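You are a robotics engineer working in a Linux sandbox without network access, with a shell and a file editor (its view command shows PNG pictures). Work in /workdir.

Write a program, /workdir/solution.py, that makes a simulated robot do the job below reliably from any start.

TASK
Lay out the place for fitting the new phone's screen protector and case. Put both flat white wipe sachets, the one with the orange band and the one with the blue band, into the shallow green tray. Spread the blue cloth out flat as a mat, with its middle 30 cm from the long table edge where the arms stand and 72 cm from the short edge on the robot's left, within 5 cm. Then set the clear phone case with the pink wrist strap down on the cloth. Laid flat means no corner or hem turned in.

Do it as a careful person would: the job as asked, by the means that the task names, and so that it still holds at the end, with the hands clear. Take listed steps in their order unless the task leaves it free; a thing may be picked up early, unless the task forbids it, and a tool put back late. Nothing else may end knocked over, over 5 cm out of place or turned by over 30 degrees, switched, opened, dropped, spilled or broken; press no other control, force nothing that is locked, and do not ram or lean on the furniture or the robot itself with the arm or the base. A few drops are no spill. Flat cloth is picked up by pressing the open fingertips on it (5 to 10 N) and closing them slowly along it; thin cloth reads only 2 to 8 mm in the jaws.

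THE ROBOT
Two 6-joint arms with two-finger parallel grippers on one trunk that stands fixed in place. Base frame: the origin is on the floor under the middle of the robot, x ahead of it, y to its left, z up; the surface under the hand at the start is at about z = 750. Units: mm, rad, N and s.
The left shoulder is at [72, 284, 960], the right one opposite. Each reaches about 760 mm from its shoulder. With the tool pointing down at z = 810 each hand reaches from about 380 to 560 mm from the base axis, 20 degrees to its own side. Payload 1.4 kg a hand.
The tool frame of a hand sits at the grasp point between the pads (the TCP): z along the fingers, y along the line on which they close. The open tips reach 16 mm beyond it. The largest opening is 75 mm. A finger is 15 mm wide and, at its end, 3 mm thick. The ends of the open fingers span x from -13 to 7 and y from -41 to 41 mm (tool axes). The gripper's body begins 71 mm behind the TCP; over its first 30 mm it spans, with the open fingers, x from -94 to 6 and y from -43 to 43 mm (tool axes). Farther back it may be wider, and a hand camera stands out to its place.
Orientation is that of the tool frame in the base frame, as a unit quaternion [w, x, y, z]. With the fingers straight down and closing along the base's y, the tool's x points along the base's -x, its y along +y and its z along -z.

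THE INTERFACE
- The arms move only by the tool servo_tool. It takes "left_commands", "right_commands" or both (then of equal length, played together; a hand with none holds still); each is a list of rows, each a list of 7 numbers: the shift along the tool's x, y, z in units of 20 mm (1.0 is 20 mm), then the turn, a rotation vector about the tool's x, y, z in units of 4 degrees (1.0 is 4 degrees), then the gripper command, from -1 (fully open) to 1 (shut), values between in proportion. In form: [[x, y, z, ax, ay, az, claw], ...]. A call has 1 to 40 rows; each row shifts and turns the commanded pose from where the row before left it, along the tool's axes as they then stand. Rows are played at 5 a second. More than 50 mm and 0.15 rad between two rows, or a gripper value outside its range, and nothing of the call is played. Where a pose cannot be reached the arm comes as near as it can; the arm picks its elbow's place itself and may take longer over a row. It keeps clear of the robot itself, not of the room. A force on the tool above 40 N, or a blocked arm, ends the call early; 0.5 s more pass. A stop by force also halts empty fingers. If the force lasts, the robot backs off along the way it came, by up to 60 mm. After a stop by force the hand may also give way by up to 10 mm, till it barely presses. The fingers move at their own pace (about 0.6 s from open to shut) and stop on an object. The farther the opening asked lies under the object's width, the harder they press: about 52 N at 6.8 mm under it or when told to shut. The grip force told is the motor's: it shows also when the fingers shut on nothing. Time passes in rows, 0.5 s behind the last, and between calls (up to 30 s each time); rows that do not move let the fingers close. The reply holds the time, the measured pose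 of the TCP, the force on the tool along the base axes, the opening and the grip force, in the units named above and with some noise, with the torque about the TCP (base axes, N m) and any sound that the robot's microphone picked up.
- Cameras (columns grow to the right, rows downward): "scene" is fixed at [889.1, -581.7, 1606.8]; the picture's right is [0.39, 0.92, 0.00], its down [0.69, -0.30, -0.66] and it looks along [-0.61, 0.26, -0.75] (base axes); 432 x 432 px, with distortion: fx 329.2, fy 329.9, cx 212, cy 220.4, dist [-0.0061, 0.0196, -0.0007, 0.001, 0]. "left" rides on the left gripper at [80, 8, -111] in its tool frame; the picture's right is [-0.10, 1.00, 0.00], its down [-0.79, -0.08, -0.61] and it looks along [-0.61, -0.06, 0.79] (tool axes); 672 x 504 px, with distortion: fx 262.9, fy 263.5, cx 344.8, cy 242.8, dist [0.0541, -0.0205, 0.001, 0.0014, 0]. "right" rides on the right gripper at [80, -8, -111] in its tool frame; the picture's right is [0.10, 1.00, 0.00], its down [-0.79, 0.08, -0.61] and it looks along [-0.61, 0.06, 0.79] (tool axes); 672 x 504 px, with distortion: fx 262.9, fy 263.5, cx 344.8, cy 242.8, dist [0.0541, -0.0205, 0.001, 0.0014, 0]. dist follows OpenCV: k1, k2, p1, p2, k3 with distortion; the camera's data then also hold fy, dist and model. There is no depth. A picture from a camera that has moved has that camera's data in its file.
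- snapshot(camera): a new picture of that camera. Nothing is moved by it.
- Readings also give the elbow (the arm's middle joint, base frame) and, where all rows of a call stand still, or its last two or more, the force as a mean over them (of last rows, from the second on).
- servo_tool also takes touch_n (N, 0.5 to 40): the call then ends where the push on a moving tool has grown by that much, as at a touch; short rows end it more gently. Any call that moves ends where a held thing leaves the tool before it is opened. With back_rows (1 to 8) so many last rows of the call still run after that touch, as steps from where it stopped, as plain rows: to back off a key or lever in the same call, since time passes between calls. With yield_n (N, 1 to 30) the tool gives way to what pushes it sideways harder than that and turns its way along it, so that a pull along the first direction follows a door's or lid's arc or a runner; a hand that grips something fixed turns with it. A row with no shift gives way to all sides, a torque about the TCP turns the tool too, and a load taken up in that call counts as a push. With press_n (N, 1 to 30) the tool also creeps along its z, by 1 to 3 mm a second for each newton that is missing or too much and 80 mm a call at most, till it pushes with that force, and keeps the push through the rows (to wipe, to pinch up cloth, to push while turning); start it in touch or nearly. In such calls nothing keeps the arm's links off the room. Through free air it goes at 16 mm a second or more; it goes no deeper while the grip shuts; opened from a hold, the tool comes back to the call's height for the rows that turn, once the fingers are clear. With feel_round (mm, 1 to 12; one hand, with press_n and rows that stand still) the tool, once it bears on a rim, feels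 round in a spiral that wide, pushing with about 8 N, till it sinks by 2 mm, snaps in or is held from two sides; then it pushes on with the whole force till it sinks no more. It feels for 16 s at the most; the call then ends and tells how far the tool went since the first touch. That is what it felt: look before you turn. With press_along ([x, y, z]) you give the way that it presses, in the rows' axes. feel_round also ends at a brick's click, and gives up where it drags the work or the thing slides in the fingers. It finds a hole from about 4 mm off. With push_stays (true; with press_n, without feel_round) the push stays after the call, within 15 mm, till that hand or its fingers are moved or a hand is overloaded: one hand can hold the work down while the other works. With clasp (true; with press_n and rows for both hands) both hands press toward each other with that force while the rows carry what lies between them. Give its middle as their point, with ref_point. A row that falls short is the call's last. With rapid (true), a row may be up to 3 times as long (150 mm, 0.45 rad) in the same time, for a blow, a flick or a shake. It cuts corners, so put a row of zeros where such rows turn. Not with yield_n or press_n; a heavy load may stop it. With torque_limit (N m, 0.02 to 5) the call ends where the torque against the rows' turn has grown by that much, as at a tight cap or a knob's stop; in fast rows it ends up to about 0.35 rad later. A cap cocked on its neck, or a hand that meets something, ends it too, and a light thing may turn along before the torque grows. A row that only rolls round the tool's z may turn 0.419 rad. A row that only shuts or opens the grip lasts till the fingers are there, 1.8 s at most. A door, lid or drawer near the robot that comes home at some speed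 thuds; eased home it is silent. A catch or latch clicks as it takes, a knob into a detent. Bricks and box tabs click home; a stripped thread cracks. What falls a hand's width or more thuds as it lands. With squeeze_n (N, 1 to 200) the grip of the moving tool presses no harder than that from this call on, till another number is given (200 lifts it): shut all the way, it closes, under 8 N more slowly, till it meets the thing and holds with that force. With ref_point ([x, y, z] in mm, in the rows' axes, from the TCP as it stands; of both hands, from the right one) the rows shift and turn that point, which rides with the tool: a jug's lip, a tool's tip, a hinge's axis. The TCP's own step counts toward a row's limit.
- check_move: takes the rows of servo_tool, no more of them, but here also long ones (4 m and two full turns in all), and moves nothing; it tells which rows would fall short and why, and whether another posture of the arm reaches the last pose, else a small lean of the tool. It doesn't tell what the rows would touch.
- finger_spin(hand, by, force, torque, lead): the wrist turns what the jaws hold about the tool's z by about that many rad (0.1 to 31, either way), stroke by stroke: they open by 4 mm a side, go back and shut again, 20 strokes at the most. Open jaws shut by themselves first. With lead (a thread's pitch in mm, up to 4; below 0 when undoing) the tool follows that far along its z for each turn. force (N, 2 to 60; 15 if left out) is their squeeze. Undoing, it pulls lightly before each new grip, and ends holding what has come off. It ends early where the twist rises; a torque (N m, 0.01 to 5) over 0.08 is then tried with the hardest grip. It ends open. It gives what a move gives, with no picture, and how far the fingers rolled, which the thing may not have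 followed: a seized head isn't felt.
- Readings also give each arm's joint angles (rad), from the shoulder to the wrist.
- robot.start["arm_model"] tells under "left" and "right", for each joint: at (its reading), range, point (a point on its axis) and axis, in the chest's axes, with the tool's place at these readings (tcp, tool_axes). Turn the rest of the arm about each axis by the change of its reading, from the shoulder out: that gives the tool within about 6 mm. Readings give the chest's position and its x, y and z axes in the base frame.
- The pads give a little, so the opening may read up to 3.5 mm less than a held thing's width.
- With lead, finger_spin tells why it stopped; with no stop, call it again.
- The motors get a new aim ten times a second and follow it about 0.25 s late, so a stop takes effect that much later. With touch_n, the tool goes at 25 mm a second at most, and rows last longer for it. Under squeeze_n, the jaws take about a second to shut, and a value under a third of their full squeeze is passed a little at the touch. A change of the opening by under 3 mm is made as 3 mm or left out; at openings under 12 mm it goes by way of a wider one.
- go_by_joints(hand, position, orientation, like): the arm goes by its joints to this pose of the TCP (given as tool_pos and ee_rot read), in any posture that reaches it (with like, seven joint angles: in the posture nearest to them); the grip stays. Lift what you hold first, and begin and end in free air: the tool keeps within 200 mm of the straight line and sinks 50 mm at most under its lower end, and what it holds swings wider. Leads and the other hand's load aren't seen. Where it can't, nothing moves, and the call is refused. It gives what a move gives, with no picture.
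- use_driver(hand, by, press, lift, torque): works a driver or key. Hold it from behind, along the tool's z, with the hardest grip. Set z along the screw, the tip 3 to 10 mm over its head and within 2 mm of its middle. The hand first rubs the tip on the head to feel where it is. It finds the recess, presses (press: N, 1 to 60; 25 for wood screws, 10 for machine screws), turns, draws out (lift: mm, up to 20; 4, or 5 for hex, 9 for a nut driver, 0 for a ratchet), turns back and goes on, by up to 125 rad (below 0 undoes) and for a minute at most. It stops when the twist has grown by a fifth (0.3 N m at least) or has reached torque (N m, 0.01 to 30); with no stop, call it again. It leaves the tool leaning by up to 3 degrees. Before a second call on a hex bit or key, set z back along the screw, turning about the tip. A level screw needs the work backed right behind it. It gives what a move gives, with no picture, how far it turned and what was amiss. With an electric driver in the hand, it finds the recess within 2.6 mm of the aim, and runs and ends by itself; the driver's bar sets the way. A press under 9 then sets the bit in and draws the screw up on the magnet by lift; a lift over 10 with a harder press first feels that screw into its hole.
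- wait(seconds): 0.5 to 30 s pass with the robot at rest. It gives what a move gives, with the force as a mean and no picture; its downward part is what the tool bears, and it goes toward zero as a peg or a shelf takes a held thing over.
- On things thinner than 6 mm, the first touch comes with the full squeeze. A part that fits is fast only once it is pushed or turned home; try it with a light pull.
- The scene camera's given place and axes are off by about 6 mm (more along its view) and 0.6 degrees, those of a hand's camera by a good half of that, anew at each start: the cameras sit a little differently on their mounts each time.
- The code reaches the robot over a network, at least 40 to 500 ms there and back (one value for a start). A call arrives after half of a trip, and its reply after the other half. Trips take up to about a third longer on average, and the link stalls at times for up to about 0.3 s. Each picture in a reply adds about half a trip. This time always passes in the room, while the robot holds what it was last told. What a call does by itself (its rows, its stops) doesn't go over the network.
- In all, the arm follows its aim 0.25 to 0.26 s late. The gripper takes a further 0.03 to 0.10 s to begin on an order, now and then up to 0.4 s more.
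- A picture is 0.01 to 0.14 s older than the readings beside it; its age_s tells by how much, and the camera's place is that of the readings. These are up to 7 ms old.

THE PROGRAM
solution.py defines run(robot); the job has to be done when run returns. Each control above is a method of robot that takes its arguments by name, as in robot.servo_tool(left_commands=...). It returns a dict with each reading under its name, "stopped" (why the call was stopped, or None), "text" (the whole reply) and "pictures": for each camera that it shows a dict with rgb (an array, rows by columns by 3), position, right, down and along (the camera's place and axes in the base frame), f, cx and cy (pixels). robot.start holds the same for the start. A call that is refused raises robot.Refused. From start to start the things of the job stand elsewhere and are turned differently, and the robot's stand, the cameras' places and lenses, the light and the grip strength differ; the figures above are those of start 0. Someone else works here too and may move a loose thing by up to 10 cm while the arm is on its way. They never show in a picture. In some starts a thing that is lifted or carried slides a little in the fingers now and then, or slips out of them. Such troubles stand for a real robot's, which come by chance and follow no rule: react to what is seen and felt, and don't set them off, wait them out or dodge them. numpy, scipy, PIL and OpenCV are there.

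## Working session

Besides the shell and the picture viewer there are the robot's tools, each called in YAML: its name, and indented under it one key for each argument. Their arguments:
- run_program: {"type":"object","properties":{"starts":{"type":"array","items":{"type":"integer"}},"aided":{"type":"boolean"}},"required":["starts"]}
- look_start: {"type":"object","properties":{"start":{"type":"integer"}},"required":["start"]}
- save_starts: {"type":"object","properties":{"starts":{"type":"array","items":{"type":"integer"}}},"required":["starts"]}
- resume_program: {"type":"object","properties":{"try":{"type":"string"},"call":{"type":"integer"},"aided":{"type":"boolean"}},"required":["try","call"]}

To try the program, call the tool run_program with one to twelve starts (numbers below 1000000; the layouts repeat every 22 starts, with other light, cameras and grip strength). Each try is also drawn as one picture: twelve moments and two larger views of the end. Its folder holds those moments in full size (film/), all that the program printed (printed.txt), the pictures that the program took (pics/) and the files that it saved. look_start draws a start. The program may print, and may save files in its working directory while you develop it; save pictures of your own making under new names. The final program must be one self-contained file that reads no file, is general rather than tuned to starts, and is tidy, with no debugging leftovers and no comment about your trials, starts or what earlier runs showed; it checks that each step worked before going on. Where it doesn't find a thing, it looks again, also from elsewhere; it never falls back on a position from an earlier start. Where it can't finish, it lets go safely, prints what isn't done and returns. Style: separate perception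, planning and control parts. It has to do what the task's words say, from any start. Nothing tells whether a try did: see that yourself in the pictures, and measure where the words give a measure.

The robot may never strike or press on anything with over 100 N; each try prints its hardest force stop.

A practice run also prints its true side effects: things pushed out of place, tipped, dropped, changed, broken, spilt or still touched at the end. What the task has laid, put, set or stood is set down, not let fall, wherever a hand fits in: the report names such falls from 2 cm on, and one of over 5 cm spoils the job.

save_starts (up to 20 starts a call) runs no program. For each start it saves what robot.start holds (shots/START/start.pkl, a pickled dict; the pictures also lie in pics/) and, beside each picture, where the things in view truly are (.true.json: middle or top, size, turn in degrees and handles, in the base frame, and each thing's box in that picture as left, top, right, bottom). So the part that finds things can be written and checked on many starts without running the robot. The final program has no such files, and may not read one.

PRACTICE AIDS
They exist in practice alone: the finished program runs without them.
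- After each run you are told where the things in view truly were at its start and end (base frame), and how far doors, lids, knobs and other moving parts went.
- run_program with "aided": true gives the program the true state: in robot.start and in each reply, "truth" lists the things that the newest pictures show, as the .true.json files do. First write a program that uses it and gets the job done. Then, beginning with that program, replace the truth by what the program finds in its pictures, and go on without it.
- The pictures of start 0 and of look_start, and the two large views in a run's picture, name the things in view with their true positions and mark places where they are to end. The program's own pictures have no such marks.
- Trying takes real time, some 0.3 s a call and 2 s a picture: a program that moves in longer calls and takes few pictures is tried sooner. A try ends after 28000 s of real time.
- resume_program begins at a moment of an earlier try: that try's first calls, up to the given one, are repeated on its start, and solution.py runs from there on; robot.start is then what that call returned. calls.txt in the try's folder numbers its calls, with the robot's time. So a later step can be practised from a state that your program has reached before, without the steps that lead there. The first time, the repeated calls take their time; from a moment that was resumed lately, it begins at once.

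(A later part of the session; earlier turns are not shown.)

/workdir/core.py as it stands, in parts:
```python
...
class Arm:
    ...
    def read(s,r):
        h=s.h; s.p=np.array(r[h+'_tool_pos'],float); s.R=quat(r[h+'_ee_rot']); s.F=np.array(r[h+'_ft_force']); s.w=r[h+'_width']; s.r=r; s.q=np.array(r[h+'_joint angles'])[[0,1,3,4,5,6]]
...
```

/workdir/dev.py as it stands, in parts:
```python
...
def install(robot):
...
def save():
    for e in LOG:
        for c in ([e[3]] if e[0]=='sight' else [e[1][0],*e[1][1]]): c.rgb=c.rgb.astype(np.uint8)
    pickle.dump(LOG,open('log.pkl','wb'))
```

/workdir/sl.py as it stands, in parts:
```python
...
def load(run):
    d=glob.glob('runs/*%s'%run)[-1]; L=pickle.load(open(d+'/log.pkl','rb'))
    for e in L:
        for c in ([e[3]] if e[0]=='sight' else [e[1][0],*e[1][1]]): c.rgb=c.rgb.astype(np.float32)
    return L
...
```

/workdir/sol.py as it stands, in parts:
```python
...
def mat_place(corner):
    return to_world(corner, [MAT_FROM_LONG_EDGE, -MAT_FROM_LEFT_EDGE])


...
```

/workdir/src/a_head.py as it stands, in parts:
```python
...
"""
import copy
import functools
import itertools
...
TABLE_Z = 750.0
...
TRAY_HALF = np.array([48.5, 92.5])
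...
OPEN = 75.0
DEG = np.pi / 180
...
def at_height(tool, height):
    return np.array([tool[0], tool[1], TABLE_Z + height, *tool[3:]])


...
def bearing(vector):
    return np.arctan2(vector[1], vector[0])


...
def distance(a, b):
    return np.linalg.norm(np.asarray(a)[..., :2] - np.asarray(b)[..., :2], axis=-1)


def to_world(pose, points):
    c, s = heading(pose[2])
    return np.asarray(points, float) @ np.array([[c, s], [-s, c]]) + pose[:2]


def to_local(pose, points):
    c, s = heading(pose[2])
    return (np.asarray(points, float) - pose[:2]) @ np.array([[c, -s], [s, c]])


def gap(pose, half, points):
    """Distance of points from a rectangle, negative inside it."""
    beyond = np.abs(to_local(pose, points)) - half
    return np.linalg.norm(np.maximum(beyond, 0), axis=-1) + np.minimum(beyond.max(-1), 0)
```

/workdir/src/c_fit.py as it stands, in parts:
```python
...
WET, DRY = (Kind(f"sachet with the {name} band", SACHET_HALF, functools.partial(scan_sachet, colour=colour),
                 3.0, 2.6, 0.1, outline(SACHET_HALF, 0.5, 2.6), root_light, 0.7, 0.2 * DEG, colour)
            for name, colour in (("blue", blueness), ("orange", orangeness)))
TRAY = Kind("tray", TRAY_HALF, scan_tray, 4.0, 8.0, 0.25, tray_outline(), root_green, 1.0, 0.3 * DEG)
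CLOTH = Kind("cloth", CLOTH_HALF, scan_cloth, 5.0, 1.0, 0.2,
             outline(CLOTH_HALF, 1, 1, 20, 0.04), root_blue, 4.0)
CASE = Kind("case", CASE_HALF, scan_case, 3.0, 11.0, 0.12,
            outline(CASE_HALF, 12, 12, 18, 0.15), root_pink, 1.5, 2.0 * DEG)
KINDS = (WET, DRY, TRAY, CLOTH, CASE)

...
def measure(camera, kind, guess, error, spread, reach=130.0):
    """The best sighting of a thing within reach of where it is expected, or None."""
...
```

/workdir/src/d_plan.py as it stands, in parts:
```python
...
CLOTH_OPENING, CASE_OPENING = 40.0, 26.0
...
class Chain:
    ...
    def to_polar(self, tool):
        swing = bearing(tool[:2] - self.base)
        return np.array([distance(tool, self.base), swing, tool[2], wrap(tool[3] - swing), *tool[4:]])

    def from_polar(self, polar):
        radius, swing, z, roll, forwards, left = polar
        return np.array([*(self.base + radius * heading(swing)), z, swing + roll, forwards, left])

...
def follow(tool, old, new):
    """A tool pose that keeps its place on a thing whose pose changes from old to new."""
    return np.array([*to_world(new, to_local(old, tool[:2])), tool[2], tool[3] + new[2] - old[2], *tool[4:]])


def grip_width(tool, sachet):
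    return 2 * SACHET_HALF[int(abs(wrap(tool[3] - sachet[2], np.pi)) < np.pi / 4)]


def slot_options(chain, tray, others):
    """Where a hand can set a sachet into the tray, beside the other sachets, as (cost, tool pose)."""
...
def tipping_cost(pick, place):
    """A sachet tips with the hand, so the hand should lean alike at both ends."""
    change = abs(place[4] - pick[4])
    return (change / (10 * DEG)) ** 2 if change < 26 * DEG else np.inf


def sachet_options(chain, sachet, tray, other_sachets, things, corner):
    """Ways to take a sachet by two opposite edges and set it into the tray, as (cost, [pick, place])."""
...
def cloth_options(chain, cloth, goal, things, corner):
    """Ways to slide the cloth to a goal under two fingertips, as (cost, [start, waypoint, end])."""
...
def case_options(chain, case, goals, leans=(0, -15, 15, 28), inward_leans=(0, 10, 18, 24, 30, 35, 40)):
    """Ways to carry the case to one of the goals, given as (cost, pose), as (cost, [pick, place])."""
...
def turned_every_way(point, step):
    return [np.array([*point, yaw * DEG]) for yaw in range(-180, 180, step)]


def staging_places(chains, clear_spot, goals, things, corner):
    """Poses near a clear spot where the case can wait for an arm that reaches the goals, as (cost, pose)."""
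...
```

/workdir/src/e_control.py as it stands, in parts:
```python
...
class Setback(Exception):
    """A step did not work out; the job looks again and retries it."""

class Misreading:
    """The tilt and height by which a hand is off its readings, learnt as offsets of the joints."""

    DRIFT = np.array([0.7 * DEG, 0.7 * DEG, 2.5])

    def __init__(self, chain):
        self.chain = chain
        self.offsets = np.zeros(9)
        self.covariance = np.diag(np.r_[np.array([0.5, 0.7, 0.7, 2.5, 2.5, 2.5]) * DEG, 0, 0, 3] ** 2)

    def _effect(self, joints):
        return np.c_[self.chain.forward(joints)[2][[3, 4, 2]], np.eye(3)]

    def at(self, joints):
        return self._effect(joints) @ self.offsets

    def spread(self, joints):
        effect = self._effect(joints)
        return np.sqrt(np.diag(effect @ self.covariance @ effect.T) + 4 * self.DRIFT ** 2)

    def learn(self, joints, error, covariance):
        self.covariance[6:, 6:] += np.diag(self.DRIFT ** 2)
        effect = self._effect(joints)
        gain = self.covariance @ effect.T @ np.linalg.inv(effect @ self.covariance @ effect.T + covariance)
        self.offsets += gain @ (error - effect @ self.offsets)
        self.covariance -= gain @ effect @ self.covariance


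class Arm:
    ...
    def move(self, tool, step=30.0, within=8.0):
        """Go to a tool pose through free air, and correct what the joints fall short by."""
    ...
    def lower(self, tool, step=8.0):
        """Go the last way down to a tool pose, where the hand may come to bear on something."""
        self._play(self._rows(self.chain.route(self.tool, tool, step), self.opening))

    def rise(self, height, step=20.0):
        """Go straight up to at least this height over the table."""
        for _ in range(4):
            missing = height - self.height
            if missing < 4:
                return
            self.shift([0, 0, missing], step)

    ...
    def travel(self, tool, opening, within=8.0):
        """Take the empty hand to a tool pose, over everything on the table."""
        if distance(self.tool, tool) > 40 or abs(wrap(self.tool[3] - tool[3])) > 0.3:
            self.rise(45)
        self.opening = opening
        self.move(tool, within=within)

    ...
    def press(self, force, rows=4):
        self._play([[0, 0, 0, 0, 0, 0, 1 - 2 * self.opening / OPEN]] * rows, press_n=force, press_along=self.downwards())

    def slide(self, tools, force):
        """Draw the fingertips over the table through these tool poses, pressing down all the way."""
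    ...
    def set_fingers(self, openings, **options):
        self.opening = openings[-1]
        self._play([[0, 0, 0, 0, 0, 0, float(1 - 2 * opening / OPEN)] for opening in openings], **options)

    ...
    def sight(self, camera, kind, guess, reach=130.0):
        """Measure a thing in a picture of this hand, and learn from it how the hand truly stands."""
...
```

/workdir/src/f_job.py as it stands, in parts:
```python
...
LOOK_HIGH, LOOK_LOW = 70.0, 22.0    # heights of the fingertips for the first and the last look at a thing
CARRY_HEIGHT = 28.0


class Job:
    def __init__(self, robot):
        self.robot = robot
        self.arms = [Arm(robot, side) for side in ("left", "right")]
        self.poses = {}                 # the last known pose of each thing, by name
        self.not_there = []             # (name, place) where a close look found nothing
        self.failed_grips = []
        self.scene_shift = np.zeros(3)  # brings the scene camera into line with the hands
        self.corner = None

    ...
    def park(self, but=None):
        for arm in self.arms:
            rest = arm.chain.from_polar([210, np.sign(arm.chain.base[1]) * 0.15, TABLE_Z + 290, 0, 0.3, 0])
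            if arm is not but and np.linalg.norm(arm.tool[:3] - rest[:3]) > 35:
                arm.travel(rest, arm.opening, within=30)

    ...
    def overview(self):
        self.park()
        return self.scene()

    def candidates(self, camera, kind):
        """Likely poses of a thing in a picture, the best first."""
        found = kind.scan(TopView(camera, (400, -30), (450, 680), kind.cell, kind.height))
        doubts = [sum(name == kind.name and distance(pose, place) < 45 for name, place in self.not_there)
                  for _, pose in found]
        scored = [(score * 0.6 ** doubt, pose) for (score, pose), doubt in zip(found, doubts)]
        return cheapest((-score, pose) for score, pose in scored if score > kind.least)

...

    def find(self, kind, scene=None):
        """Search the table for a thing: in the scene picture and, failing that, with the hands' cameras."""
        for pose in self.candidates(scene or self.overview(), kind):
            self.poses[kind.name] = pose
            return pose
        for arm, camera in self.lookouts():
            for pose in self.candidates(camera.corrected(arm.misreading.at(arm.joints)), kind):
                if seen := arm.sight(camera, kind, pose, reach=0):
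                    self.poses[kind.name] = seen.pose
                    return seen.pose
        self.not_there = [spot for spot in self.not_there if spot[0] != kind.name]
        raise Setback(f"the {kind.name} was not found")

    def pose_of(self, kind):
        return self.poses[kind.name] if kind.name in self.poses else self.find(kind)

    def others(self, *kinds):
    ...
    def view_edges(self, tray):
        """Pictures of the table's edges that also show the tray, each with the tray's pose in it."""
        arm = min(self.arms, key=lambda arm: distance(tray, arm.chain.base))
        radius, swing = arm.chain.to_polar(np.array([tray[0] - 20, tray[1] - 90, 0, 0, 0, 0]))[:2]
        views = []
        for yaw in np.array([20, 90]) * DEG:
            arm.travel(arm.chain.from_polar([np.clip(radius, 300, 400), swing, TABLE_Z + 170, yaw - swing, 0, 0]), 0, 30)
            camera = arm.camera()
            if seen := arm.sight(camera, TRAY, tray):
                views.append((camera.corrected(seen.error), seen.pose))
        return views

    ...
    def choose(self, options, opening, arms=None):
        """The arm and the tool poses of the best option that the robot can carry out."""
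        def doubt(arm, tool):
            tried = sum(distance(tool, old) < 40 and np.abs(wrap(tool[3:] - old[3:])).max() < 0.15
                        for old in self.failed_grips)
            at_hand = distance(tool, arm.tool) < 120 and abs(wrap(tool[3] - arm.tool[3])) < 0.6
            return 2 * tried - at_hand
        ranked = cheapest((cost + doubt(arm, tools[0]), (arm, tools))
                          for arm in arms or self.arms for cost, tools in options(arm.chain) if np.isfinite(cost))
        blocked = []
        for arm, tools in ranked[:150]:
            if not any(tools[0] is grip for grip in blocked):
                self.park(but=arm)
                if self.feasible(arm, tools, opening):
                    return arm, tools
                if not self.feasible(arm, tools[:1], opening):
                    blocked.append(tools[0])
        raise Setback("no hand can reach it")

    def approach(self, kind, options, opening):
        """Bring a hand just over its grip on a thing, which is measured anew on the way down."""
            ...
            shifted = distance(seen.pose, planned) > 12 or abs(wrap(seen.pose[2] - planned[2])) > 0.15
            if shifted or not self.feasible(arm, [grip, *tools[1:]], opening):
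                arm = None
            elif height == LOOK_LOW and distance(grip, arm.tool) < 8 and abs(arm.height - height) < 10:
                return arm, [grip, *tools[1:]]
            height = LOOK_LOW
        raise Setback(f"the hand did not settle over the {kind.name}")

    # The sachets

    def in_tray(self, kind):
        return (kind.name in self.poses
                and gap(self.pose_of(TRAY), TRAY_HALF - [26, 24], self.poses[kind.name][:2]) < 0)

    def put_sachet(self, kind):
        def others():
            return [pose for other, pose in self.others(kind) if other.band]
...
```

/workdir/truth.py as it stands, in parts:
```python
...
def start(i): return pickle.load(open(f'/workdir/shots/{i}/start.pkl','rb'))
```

View /workdir/start0/pics/000_scene.png

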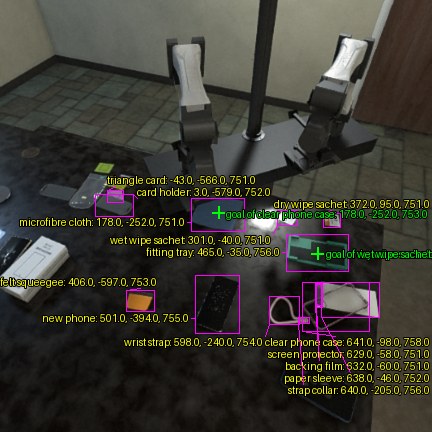

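```bash
cd /workdir && python3 - <<'EOF'
import re
s=open('src/f_job.py').read()

s=s.replace('''        self.failed_grips = []
''','''        self.grips = []                 # tool poses that were tried; a retry prefers others
        self.holding = None             # (arm, the tool pose at which it took what it holds)
        self.clear_spot = None          # where the cloth lay at first
''').replace('self.failed_grips','self.grips')

s=s.replace('''        arm = min(self.arms, key=lambda arm: distance(tray, arm.chain.base))
        radius, swing = arm.chain.to_polar(np.array([tray[0] - 20, tray[1] - 90, 0, 0, 0, 0]))[:2]
        views = []
        for yaw in np.array([20, 90]) * DEG:
            arm.travel(arm.chain.from_polar([np.clip(radius, 300, 400), swing, TABLE_Z + 170, yaw - swing, 0, 0]), 0, 30)
            camera = arm.camera()
''','''        arm, views = self.nearest_arm(tray), []
        for yaw in np.array([20, 90]) * DEG:
            camera = self.look_down(arm, tray[:2] - [20, 90], yaw)
''')
s=s.replace('''    def candidates(self, camera, kind):''','''    def nearest_arm(self, place):
        return min(self.arms, key=lambda arm: distance(place, arm.chain.base))

    def look_down(self, arm, place, yaw=None):
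        """A picture from high over a place, or from as near to it as the arm comes with ease."""
        radius, swing = distance(place, arm.chain.base), bearing(place[:2] - arm.chain.base)
        roll = 0 if yaw is None else yaw - swing
        self.park(but=arm)
        arm.travel(arm.chain.from_polar([np.clip(radius, 230, 400), swing, TABLE_Z + 170, roll, 0, 0]), 0, within=30)
        return arm.camera()

    def candidates(self, camera, kind):''')
s=s.replace('''        raise Setback("no hand can reach it")''','''        raise OutOfReach("no hand can reach it")''')
i=s.index('    # The sachets')
s=s[:i]+'''    def lift(self, arm, pick):
        self.holding = arm, pick
        arm.rise(CARRY_HEIGHT, 5.0)

    def set_down(self, arm, place):
        arm.lower(place, 6.0)
        arm.set_fingers([min(arm.width + 13, OPEN)] * 4)
        self.holding = None
        arm.rise(55, 10.0)

    def recover(self):
        """After a setback, put what a hand still holds back where it was taken, and lift the hands."""
        if self.holding:
            arm, pick = self.holding
            if arm.width > EMPTY:
                with contextlib.suppress(Setback, self.robot.Refused):
                    arm.move(at_height(pick, CARRY_HEIGHT), 15.0)
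                self.set_down(arm, at_height(arm.tool, 4))
            self.holding = None
        for arm in self.arms:
            arm.rise(55, 10.0)

    # The sachets

    def in_tray(self, kind):
        return gap(self.pose_of(TRAY), TRAY_HALF - [26, 24], self.pose_of(kind)[:2]) < 0

    def note_tray(self, pose):
        """Take a new pose of the tray; what lies in it goes along."""
        old = self.pose_of(TRAY)
        for kind, sachet in self.others():
            if kind.band and self.in_tray(kind):
                self.poses[kind.name] = np.array([*to_world(pose, to_local(old, sachet[:2])), sachet[2] + pose[2] - old[2]])
        self.poses[TRAY.name] = pose

    def look_into_tray(self, kinds):
        """Check from above that these sachets lie in the tray."""
        arm = self.nearest_arm(self.pose_of(TRAY))
        camera = self.look_down(arm, self.pose_of(TRAY))
        seen = arm.sight(camera, TRAY, self.pose_of(TRAY))
        self.note_tray(seen.pose if seen else self.find(TRAY, remember=False))
        for kind in kinds:
            if seen := arm.sight(camera, kind, self.poses.pop(kind.name)):
                self.poses[kind.name] = seen.pose
        for kind in kinds:
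            if kind.name not in self.poses or not self.in_tray(kind):
                raise Setback(f"the {kind.name} is not seen in the tray")

    def put_sachet(self, kind):
        def others():
            return [pose for other, pose in self.others(kind) if other.band]

        def options(chain, pose):
            return sachet_options(chain, pose, self.pose_of(TRAY), others(), self.others(kind), self.corner)

        def slots(chain):
            return [(cost + tipping_cost(pick, tool), [tool]) for cost, tool in slot_options(chain, self.pose_of(TRAY), others())]
        arm, (pick, place) = self.approach(kind, options, OPEN)
        sachet = self.poses.pop(kind.name)
        self.grips.append(pick)
        arm.lower(at_height(pick, -4))
        arm.press(10)
        arm.set_fingers([*np.linspace(71, 43, 8), 0, 0, 0], squeeze_n=25)
        self.lift(arm, pick)
        if abs(arm.width - grip_width(pick, sachet)) > 5:
            raise Setback(f"the {kind.name} was not gripped")
        for _ in range(4):
            tray = self.pose_of(TRAY)
            arm.move(at_height(place, CARRY_HEIGHT), 15.0)
            seen = arm.sight(arm.camera(), TRAY, tray)
            self.note_tray(seen.pose if seen else self.find(TRAY, self.scene(), remember=False))
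            place = follow(place, tray, self.pose_of(TRAY))
            if seen and distance(place, arm.tool) < 20:
                break
            _, (place,) = self.choose(slots, 0, [arm])
        else:
            raise Setback("the tray was not seen under the hand")
        arm.move(at_height(place, CARRY_HEIGHT), 8.0, within=4)
        self.set_down(arm, at_height(place, 4 + 20 * np.sin(abs(place[4] - pick[4]))))
        self.poses[kind.name] = carried(sachet, pick, place)

    def fill_tray(self):
        for count, kind in enumerate(SACHETS, 1):
            missing = not self.in_tray(kind)
            if missing:
                self.put_sachet(kind)
            if missing or kind is SACHETS[-1]:
                self.look_into_tray(SACHETS[:count])

    # The cloth

    def cloth_in_scene(self):
        """The cloth's pose in the scene picture, in which the table's edges were measured too."""
        scene = self.overview()
        guess = self.poses[CLOTH.name] if CLOTH.name in self.poses else self.find(CLOTH, scene)
        seen = measure(scene, CLOTH, guess, np.zeros(3), (0.001, 0.001, 0.1))
        return seen.pose if seen else self.find(CLOTH, scene)

    def lay_cloth(self):
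        mat = mat_place(self.corner)
        for allowed in (15, 15, 25, 35):
            before = self.poses[CLOTH.name] = self.cloth_in_scene()
            if self.clear_spot is None:
                self.clear_spot = before[:2]
            if distance(before, mat) < (30 if self.case_on_cloth() else allowed):
                return

            def goal(pose):
                """Where the hand's camera and the scene's nearly agree, what they differ by holds at the mat too."""
                return mat + (pose - before)[:2] * (distance(pose, before) < 35)

            def options(chain, pose):
                return cloth_options(chain, pose, goal(pose), self.others(CLOTH), self.corner)
            arm, (start, waypoint, _) = self.approach(CLOTH, options, CLOTH_OPENING)
            cloth = self.pose_of(CLOTH)
            end = np.array([*(start[:2] + goal(cloth) - cloth[:2]), *start[2:]])
            self.grips.append(start)
            arm.lower(at_height(start, -2))
            arm.press(CLOTH_PRESS, 3)
            arm.slide([waypoint, end] if distance(start, end) > 60 else [end], CLOTH_PRESS)
            arm.rise(55, 10.0)
            self.poses[CLOTH.name] = np.array([*mat, cloth[2]])
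        raise Setback("the cloth does not come to its place")

    # The case

    def case_on_cloth(self):
        return CASE.name in self.poses and distance(self.poses[CASE.name], self.pose_of(CLOTH)) < 35

    def carry_case(self, goals, on_to_cloth):
        arm, (pick, place) = self.approach(CASE, lambda chain, pose: case_options(chain, pose, goals), CASE_OPENING)
        case = self.poses.pop(CASE.name)
        self.grips.append(pick)
        arm.lower(pick, 5.0)
        arm.set_fingers([20, 14, 0, 0, 0], squeeze_n=200)
        self.lift(arm, pick)
        if arm.width < EMPTY:
            raise Setback("the case was not gripped")
        arm.move(at_height(place, CARRY_HEIGHT), 12.0)
        if on_to_cloth and (seen := arm.sight(arm.camera(), CLOTH, self.pose_of(CLOTH))):
            place[:2] += seen.pose[:2] - self.pose_of(CLOTH)[:2]
            self.poses[CLOTH.name] = seen.pose
            arm.move(at_height(place, CARRY_HEIGHT), 8.0, within=5)
        self.set_down(arm, at_height(place, 2))
        self.poses[CASE.name] = carried(case, pick, place)

    def set_case(self):
        if not self.case_on_cloth():
            goals = [(0, pose) for pose in turned_every_way(self.pose_of(CLOTH)[:2], 15)]
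            try:
                self.carry_case(goals, True)
            except OutOfReach:
                chains = [arm.chain for arm in self.arms]
                self.carry_case(list(staging_places(chains, self.clear_spot, goals, self.others(CASE), self.corner)), False)
                self.carry_case(goals, True)
        arm = self.nearest_arm(self.pose_of(CLOTH))
        camera = self.look_down(arm, self.pose_of(CLOTH))
        for kind in (CASE, CLOTH):
            if seen := arm.sight(camera, kind, self.poses.pop(kind.name)):
                self.poses[kind.name] = seen.pose
        if not self.case_on_cloth():
            raise Setback("the case is not seen on the cloth")

    # All steps

    def attempt(self, step, tries=6):
        for _ in range(tries):
            try:
                step()
                return True
            except (Setback, self.robot.Refused) as trouble:
                print(f"Setback: {trouble}")
                with contextlib.suppress(Setback, self.robot.Refused):
                    self.recover()
        return False

    def work(self):
        """Go through the steps in their order until a round finds nothing left to do. Returns what is not done."""
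        steps = {"both sachets in the tray": self.fill_tray,
                 "the cloth flat at its place": self.lay_cloth,
                 "the case on the cloth": self.set_case}
        if not self.attempt(self.survey, 3):
            return list(steps)
        for _ in range(4):
            handled = len(self.grips)
            for index, step in enumerate(steps.values()):
                if not self.attempt(step):
                    return list(steps)[index:]
            if len(self.grips) == handled:
                return []
        return ["the last check"]


def run(robot):
    job = Job(robot)
    undone = job.work()
    job.attempt(job.park, 2)
    print("Not done: " + "; ".join(undone) if undone else "The job is done.")
'''
s=s.replace('''    def find(self, kind, scene=None):
        """Search the table for a thing: in the scene picture and, failing that, with the hands' cameras."""
        for pose in self.candidates(scene or self.overview(), kind):
            self.poses[kind.name] = pose
            return pose
''','''    def find(self, kind, scene=None):
        """Search the table for a thing: in the scene picture and, failing that, with the hands' cameras."""
        for pose in self.candidates(scene or self.overview(), kind):
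            return pose
''').replace('''                    self.poses[kind.name] = seen.pose
                    return seen.pose
''','''                    return seen.pose
''').replace(', remember=False','').replace('''        return self.poses[kind.name] if kind.name in self.poses else self.find(kind)
''','''        if kind.name not in self.poses:
            self.poses[kind.name] = self.find(kind)
        return self.poses[kind.name]
''').replace("CARRY_HEIGHT = 28.0\n","CARRY_HEIGHT = 28.0\nCLOTH_PRESS = 4.0\nEMPTY = 0.6                         # shut fingers that read less than this hold nothing\n")
open('src/f_job.py','w').write(s)

s=open('src/a_head.py').read().replace('import copy\n','import contextlib\nimport copy\n'); open('src/a_head.py','w').write(s)
s=open('src/c_fit.py').read().replace('KINDS = (WET, DRY, TRAY, CLOTH, CASE)','SACHETS = (DRY, WET)\nKINDS = (*SACHETS, TRAY, CLOTH, CASE)'); open('src/c_fit.py','w').write(s)
s=open('src/d_plan.py').read().replace('''def grip_width(''','''def carried(pose, pick, place):
    """Where a thing comes to lie that a hand takes from one tool pose to another."""
    old, new = pick[[0, 1, 3]], place[[0, 1, 3]]
    return np.array([*to_world(new, to_local(old, pose[:2])), pose[2] + new[2] - old[2]])


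def grip_width('''); open('src/d_plan.py','w').write(s)
s=open('src/e_control.py').read().replace('''class Misreading:''','''class OutOfReach(Setback):
    """No arm can carry out any of the planned options."""


class Misreading:'''); open('src/e_control.py','w').write(s)
EOF
sh build.sh && python3 -c "import sol"
cat > solution.py <<'EOF'
import sys; sys.path.insert(0,'/workdir')
from dev import *
def run(robot):
    robot=install(robot)
    try: sol.run(robot)
    except Exception: traceback.print_exc(file=sys.stdout)
    save()
EOF
python3 - <<'EOF'
import json,glob
v=[]
for f in glob.glob('/workdir/shots/*/pics/*scene*.true.json')+glob.glob('/workdir/shots/*/*scene*.true.json'):
    J=json.load(open(f)); T={t['name']:t for t in (J['things'] if isinstance(J,dict) else J)}
    v.append(T.get('microfibre cloth',{}).get('lies_open'))
print(len(v),set(v))
EOF
```

```text
102 {1.0}
```

run_program:
  starts: [18,5]

```text
start 18: the program ran to its end; ended at 671 s after 517 calls; force stops 0; side effects: none; picture: runs/017_start18/film.png
truly, at the start (base frame, mm): dry wipe sachet middle [272.0, 274.0, 751.0], turned 67.0 degrees; fitting tray middle [407.0, 162.0, 756.0], turned -173.0 degrees; wet wipe sachet middle [298.0, 102.0, 751.0], turned 64.0 degrees; microfibre cloth middle [354.0, -102.0, 751.0], its own corners [[272.0, -31.0, 751.0], [284.0, -179.0, 751.0], [431.0, -171.0, 751.0], [419.0, -24.0, 751.0]], 100% lying open; clear middle patch top [500.0, -270.0, 750.0], turned -90.0 degrees; clear phone case middle [572.0, 334.0, 758.0], turned -133.0 degrees; screen protector middle [536.0, 354.0, 751.0], turned -170.0 degrees; backing film middle [540.0, 355.0, 751.0], turned -170.0 degrees; paper sleeve middle [534.0, 369.0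, 752.0]; wrist strap middle [643.0, 203.0, 754.0]; trapezium card middle [336.0, -491.0, 750.0], turned -85.0 degrees; card holder middle [462.0, -457.0, 752.0], turned -92.0 degrees; triangle card middle [420.0, -481.0, 751.0], turned -54.0 degrees; strap collar middle [647.0, 258.0, 756.0], turned to -0.8 degrees (shut -95.0, open 95.0); circle card middle [400.0, -503.0, 750.0], turned -90.0 degrees; star card middle [360.0, -513.0, 751.0], turned -90.0 degrees
truly, at the end (base frame, mm): dry wipe sachet middle [399.0, 202.0, 755.0], turned 6.0 degrees; fitting tray middle [407.0, 165.0, 756.0], turned -173.0 degrees; wet wipe sachet middle [411.0, 129.0, 755.0], turned 97.0 degrees; microfibre cloth middle [494.0, -181.0, 751.0], its own corners [[417.0, -106.0, 751.0], [421.0, -254.0, 751.0], [568.0, -254.0, 751.0], [564.0, -106.0, 751.0]], 100% lying open; clear middle patch top [500.0, -270.0, 750.0], turned -90.0 degrees; clear phone case middle [572.0, 334.0, 758.0], turned -133.0 degrees; trapezium card middle [336.0, -491.0, 750.0], turned -85.0 degrees; star card middle [360.0, -513.0, 751.0], turned -90.0 degrees; triangle card middle [420.0, -481.0, 751.0], turned -54.0 degrees; circle card middle [400.0, -503.0, 750.0], turned -90.0 degrees; card holder middle [462.0, -457.0, 752.0], turned -92.0 degrees; paper sleeve middle [534.0, 369.0, 752.0]; screen protector middle [536.0, 354.0, 751.0], turned -170.0 degrees; square card middle [300.0, -608.0, 750.0], turned -80.0 degrees; backing film middle [540.0, 355.0, 751.0], turned -170.0 degrees; clear wrapper middle [433.0, -583.0, 752.0]
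truly, parts that move: strap collar turns from -95 (shut) to 95 (open) degrees: -0.8 at the start, -0.8 to -0.8 on the way, -0.8 at the end; new phone power key slides from 0 (shut) to 1 (open) mm: -0 at the start, -0 to -0 on the way, -0 at the end; new phone volume down key slides from 0 (shut) to 1 (open) mm: -0 at the start, -0 to -0 on the way, -0 at the end; new phone volume up key slides from 0 (shut) to 1 (open) mm: -0 at the start, -0 to -0 on the way, -0 at the end

start 5: the program ran to its end; ended at 168 s after 113 calls; force stops 0; side effects: none; picture: runs/017_start5/film.png
truly, at the start (base frame, mm): dry wipe sachet middle [434.0, 84.0, 751.0], turned -159.0 degrees; fitting tray middle [488.0, -206.0, 756.0], turned -142.0 degrees; wet wipe sachet middle [284.0, -194.0, 751.0], turned -40.0 degrees; microfibre cloth middle [213.0, -287.0, 751.0], its own corners [[206.0, -179.0, 751.0], [110.0, -291.0, 751.0], [219.0, -390.0, 751.0], [315.0, -278.0, 751.0]], 100% lying open; clear middle patch top [198.0, -509.0, 750.0], turned -135.0 degrees; clear phone case middle [676.0, -133.0, 758.0], turned -178.0 degrees; new phone middle [536.0, -429.0, 755.0], turned -135.0 degrees; card holder middle [39.0, -614.0, 752.0], turned -137.0 degrees; triangle card middle [-8.0, -601.0, 751.0], turned -99.0 degrees; felt squeegee middle [442.0, -633.0, 753.0], turned -123.0 degrees
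truly, at the end (base frame, mm): dry wipe sachet middle [469.0, -176.0, 755.0], turned 127.0 degrees; fitting tray middle [488.0, -206.0, 756.0], turned -142.0 degrees; wet wipe sachet middle [516.0, -237.0, 755.0], turned -53.0 degrees; microfibre cloth middle [197.0, -509.0, 751.0], its own corners [[189.0, -402.0, 751.0], [94.0, -514.0, 751.0], [203.0, -612.0, 751.0], [299.0, -500.0, 751.0]], 100% lying open; clear middle patch top [198.0, -509.0, 750.0], turned -135.0 degrees; clear phone case middle [203.0, -517.0, 756.0], turned -90.0 degrees; strap collar middle [309.0, -515.0, 763.0], turned to -25.3 degrees (shut -95.0, open 95.0); wrist strap middle [360.0, -529.0, 762.0]; new phone middle [450.0, -439.0, 755.0], turned 148.0 degrees
truly, parts that move: strap collar turns from -95 (shut) to 95 (open) degrees: -0.8 at the start, -29.6 to 95 on the way, -25.3 at the end; strap ring turns from -55 (shut) to 105 (open) degrees: 0.1 at the start, 0.1 to 0.1 on the way, 0.1 at the end; new phone power key slides from 0 (shut) to 1 (open) mm: -0 at the start, -0 to -0 on the way, -0 at the end; new phone volume down key slides from 0 (shut) to 1 (open) mm: -0 at the start, -0 to -0 on the way, -0 at the end
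```

```bash
cd /workdir && cat runs/017_start5/out.txt | cut -c1-170
```

```text
  1 l 17r (270 331 h292 y9 p17.7 s0.3) w75.0 F[ 3 -2  2]  
  2 r  4r (265 -329 h286 y-8 p16.0 s-0.0) w75.0 F[-1  1 -3]  
    find tray (502 -218 35)
  4 r  8r (464 -311 h180 y19 p1.5 s-0.4) w0.0 F[-10  -1  -3]  
  5  see tray (487 -209 37) e[-0.1 -0.6  0.9] 0.84/0.88 guess (502 -218 35)
  6 r 12r (459 -308 h164 y90 p-0.2 s1.2) w0.0 F[6 0 2]  
  7  see tray (487 -210 37) e[ 0.1 -0.4 -1.7] 0.59/0.59 guess (502 -218 35)
  8 r 16r (269 -332 h291 y-8 p18.3 s0.1) w0.0 F[ 3 -1  3]  
    find tray (502 -218 35)
    survey {'orange band': '(439 76 -165)', 'e blue band': '(283 -194 -45)', 'tray': '(486 -210 35)', 'cloth': '(215 -290 50)', 'case': '(676 -137 -180)'} corner (496 205
    chose right (439 76 h0 y105 p22.0 s0.0) (464 -178 h4 y35 p22.0 s0.0)
 12 r 21r (439 73 h73 y104 p21.8 s-0.4) w75.0 F[-11 -10  -1]  
 13  see orange band (430 83 -160) e[ 0.2 -0.2 -2. ] 1.00/1.00 guess (439 76 -165)
 15 r  2r (431 82 h24 y109 p22.2 s0.3) w75.0 F[-3 -3  1]  
 16  see orange band (383 46 -160) e[ 0.1 -1.8  2. ] 0.97/1.00 guess (430 83 -160)
    chose right (382 45 h0 y110 p0.0 s0.0) (464 -178 h4 y35 p0.0 s0.0)
 18 r  1r (430 80 h36 y109 p21.5 s0.0) w75.0 F[-5 -4  0]  
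 19 r  1r (427 79 h40 y109 p21.3 s0.6) w75.0 F[-2 -3  0]  
 20 r  1r (428 80 h45 y109 p21.3 s0.3) w75.0 F[ 0 -1 -1]  
 21 r  4r (382 47 h70 y111 p0.6 s-0.1) w75.0 F[ 9 10  0]  
 22  see orange band (383 40 -160) e[ 0.5 -0.7 -3.7] 1.00/1.00 guess (383 46 -160)
 24 r  2r (383 43 h33 y110 p0.6 s-0.9) w75.0 F[2 2 2]  
 25 r  1r (382 41 h25 y110 p0.0 s-0.3) w75.0 F[-4 -7  1]  
 26  see orange band (384 38 -160) e[ 0.6 -1.2 -1.1] 1.00/1.00 guess (383 40 -160)
 28 r  4r (384 39 h1 y110 p-0.1 s-0.3) w75.0 F[2 3 4]  
 29 r  4r (383 39 h0 y110 p-0.1 s-0.3) w75.0 F[1 2 9] press_n=10 
 30 r 11r (382 38 h0 y109 p0.0 s0.2) w54.0 F[0 2 8] squeeze_n=25 
 31 r  6r (380 33 h3 y109 p-0.6 s1.0) w54.0 F[ 2  2 -2]  
 32 r  6r (379 30 h21 y109 p-1.0 s1.8) w54.0 F[-3 -3 -2]  
 33 r  2r (379 30 h28 y109 p-1.0 s1.8) w54.0 F[ 0  0 -2]  
 34 r 24r (466 -175 h30 y36 p0.5 s0.2) w54.0 F[-1 -1 -1]  
 35  see tray (487 -208 37) e[-0.3 -1.2  1.7] 0.76/0.83 guess (486 -210 35)
 36 r  1r (465 -177 h31 y36 p0.2 s-0.2) w54.0 F[ 4  2 -1]  
 37 r  5r (468 -176 h14 y37 p1.4 s-0.5) w54.0 F[-2  0  2]  
 38 r  4r (466 -176 h12 y37 p0.9 s-0.4) w67.1 F[-2  0  2]  
 39 r  5r (460 -179 h43 y37 p-0.7 s0.2) w67.1 F[ 0  1 -2]  
 40 r  2r (460 -179 h54 y37 p-0.7 s0.2) w67.1 F[-2  0 -3]  
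 41 r  5r (452 -214 h172 y13 p0.4 s0.3) w39.1 F[8 2 2]  
 42  see tray (487 -211 37) e[-0.5 -1.7 -1.1] 0.97/0.99 guess (487 -208 37)
 42  see orange band (472 -178 126) e[ 0.5 -2.7 -6.9] 1.00/1.00 guess (465 -181 127)
    chose right (283 -194 h0 y45 p0.0 s0.0) (510 -241 h4 y37 p0.0 s0.0)
 44 r  7r (286 -193 h74 y44 p0.6 s-0.1) w75.0 F[ 4  3 -2]  
 45  see e blue band (285 -193 -41) e[ 1.  -2.1 -0.9] 1.00/1.00 guess (283 -194 -45)
 47 r  2r (287 -190 h26 y49 p0.9 s-0.0) w75.0 F[ 0 -2  2]  
 48 r  1r (284 -193 h21 y49 p-0.0 s-0.1) w75.0 F[-1 -2  3]  
 49  see e blue band (284 -193 -41) e[ 0.9 -2.4  1.6] 1.00/1.00 guess (285 -193 -41)
 51 r  4r (283 -193 h1 y49 p0.0 s-0.1) w74.9 F[ 0 -1  7]  
 52 r  4r (283 -193 h1 y49 p0.0 s-0.1) w74.9 F[-1 -1 13] press_n=10 
 53 r 11r (283 -192 h0 y49 p-0.1 s0.1) w54.0 F[ 1  0 11] squeeze_n=25 
 54 r  6r (277 -196 h13 y49 p-1.0 s0.4) w54.0 F[ 1 -1 -2]  
 55 r  4r (276 -196 h27 y49 p-1.1 s0.5) w54.0 F[ 0 -1 -1]  
 56 r 18r (513 -238 h39 y37 p1.0 s-0.6) w54.0 F[-10  -1   1]  
 57 r  1r (512 -240 h30 y37 p0.3 s-0.5) w54.0 F[-8 -1  0]  
 58  see tray (487 -207 36) e[ 0.6 -0.4  1.9] 0.83/0.83 guess (487 -211 37)
 59 r  1r (505 -240 h16 y37 p-1.6 s0.9) w54.0 F[ 9  1 -2]  
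 60 r  2r (508 -238 h26 y36 p0.1 s0.1) w54.0 F[ 8  2 -1]  
 61 r  4r (515 -236 h18 y36 p1.8 s-0.7) w54.0 F[-2  0  2]  
 62 r  4r (513 -236 h15 y36 p1.2 s-0.6) w67.1 F[-6 -3  1]  
 63 r  4r (509 -237 h41 y36 p-0.2 s0.2) w67.1 F[-1  0 -2]  
 64 r  2r (508 -237 h54 y36 p-0.3 s0.2) w67.1 F[ 4  1 -2]  
 65 r  5r (453 -214 h174 y12 p0.8 s0.2) w34.9 F[9 1 2]  
 66  see tray (487 -209 37) e[-0.5 -1.6 -1.4] 0.97/0.99 guess (487 -207 36)
 66  see orange band (472 -175 126) e[ 0.7 -2.6 -7.6] 1.00/1.00 guess (471 -175 126)
 66  see e blue band (515 -232 -55) e[ 2.  -1.7 -4.2] 1.00/1.00 guess (510 -239 -53)
 67 r  9r (268 -328 h293 y-8 p17.9 s0.1) w0.0 F[ 1  1 -1]  
    find cloth (215 -290 50)
    chose right (215 -290 h0 y0 p-15.0 s0.0) (242 -393 h0 y0 p-15.0 s0.0) (196 -515 h0 y0 p-15.0 s0.0)
 70 r  8r (213 -292 h73 y-1 p-14.8 s-0.3) w40.0 F[-2 -1  1]  
 71  see cloth (218 -284 47) e[ 1.  -6.7 -8.8] 0.46/0.46 guess (215 -290 50)
 73 r  2r (219 -284 h22 y-2 p-15.0 s-0.1) w40.0 F[-2 -2  3]  
 74  see cloth (215 -284 47) e[ 1.1 -7.1 -5.8] 0.44/0.45 guess (218 -284 47)
 76 r  4r (213 -283 h-2 y-3 p-15.0 s0.2) w40.0 F[0 0 4]  
 77 r  3r (212 -283 h-2 y-3 p-15.3 s0.3) w39.9 F[-1  0  8] press_n=4.0 
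 78 r 15r (227 -385 h-2 y-0 p-18.2 s1.4) w39.9 F[-2  3  8] press_n=4.0 
 79 r 16r (201 -505 h-1 y-2 p-14.7 s0.6) w40.0 F[0 6 9] press_n=4.0 
 80 r  1r (197 -510 h-1 y-3 p-14.6 s0.4) w40.0 F[1 3 8] press_n=4.0 
 81 r  6r (201 -515 h38 y-3 p-12.8 s-1.1) w40.0 F[ 0  0 -3]  
 82 r  2r (200 -515 h55 y-3 p-12.8 s-1.0) w40.0 F[ 1  1 -2]  
 83 r 11r (266 -331 h290 y-8 p17.3 s-0.3) w40.0 F[-3 -3 -5]  
    find cloth (195 -510 50)
    chose right (637 -159 h4 y-90 p0.0 s18.0) (217 -549 h0 y0 p0.0 s0.0)
 86 r 17r (640 -165 h80 y-90 p0.0 s18.7) w25.1 F[-14  -3   0]  
 87 r  1r (638 -158 h69 y-91 p-0.1 s18.3) w25.1 F[5 1 1]  
 88  see case (682 -130 180) e[-0.  -4.3 -0.4] 0.62/0.65 guess (676 -137 -180)
 90 r  2r (643 -152 h24 y-90 p0.1 s18.1) w25.1 F[-2  0  1]  
 91  see case (679 -131 179) e[-0.  -2.6  3.4] 0.58/0.60 guess (682 -130 180)
 93 r  5r (641 -152 h4 y-91 p0.1 s17.8) w25.1 F[-5 -2  3]  
 94 r  5r (641 -152 h4 y-91 p0.1 s17.8) w0.8 F[ 1 -1  2] squeeze_n=200 
 95 r  5r (635 -153 h9 y-90 p0.6 s16.1) w1.0 F[-2  0 -1]  
 96 r  4r (635 -154 h28 y-91 p0.5 s16.2) w1.0 F[15  3 -3]  
 98 r 66r (222 -545 h27 y-0 p1.2 s1.0) w1.0 F[ 5 -4 -3]  
 99  see cloth (198 -516 48) e[-1.7 -2.8 -2.9] 0.65/0.66 guess (195 -510 50)
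100 r  2r (217 -552 h29 y0 p-0.0 s-0.3) w1.0 F[-1  2 -1]  
101 r  5r (221 -559 h9 y0 p0.3 s-0.6) w1.0 F[-2  3  5]  
102 r  4r (221 -558 h9 y0 p0.4 s-0.3) w14.0 F[0 0 0]  
103 r  5r (218 -557 h44 y0 p-0.4 s0.1) w14.0 F[ 0  0 -3]  
104 r  2r (218 -557 h56 y0 p-0.4 s0.1) w14.0 F[ 0  0 -2]  
105 r 10r (197 -517 h169 y-57 p0.0 s-0.3) w0.0 F[ 4 -3 -1]  
106  see case (203 -518 -91) e[-0.1 -0.6  3.1] 0.86/1.00 guess (198 -518 -90)
106  see cloth (198 -507 46) e[  0.4  -1.4 -12.5] 0.88/1.00 guess (198 -516 48)
107 r 17r (453 -219 h176 y12 p1.1 s-0.4) w0.0 F[-2 -2 -1]  
108  see tray (488 -210 37) e[-0.6 -2.  -0.9] 1.00/1.00 guess (487 -209 37)
108  see orange band (472 -176 126) e[ 0.5 -2.9 -7. ] 1.00/1.00 guess (472 -177 126)
108  see e blue band (516 -232 -55) e[ 2.2 -2.3 -4.6] 1.00/1.00 guess (516 -233 -55)
109 r  9r (272 -329 h291 y-9 p17.1 s-0.3) w0.0 F[0 1 0]  
    find cloth (195 -510 45)
111 r  9r (190 -511 h173 y-57 p0.3 s-0.5) w0.0 F[0 3 0]  
112  see case (204 -519 -91) e[-0.5 -1.2  3.9] 0.82/1.00 guess (203 -518 -91)
112  see cloth (198 -506 46) e[  0.7  -1.6 -10.4] 0.88/1.00 guess (195 -510 45)
113 r  9r (267 -333 h285 y-9 p16.7 s0.5) w0.0 F[-2 -2 -4]  
The job is done.
```

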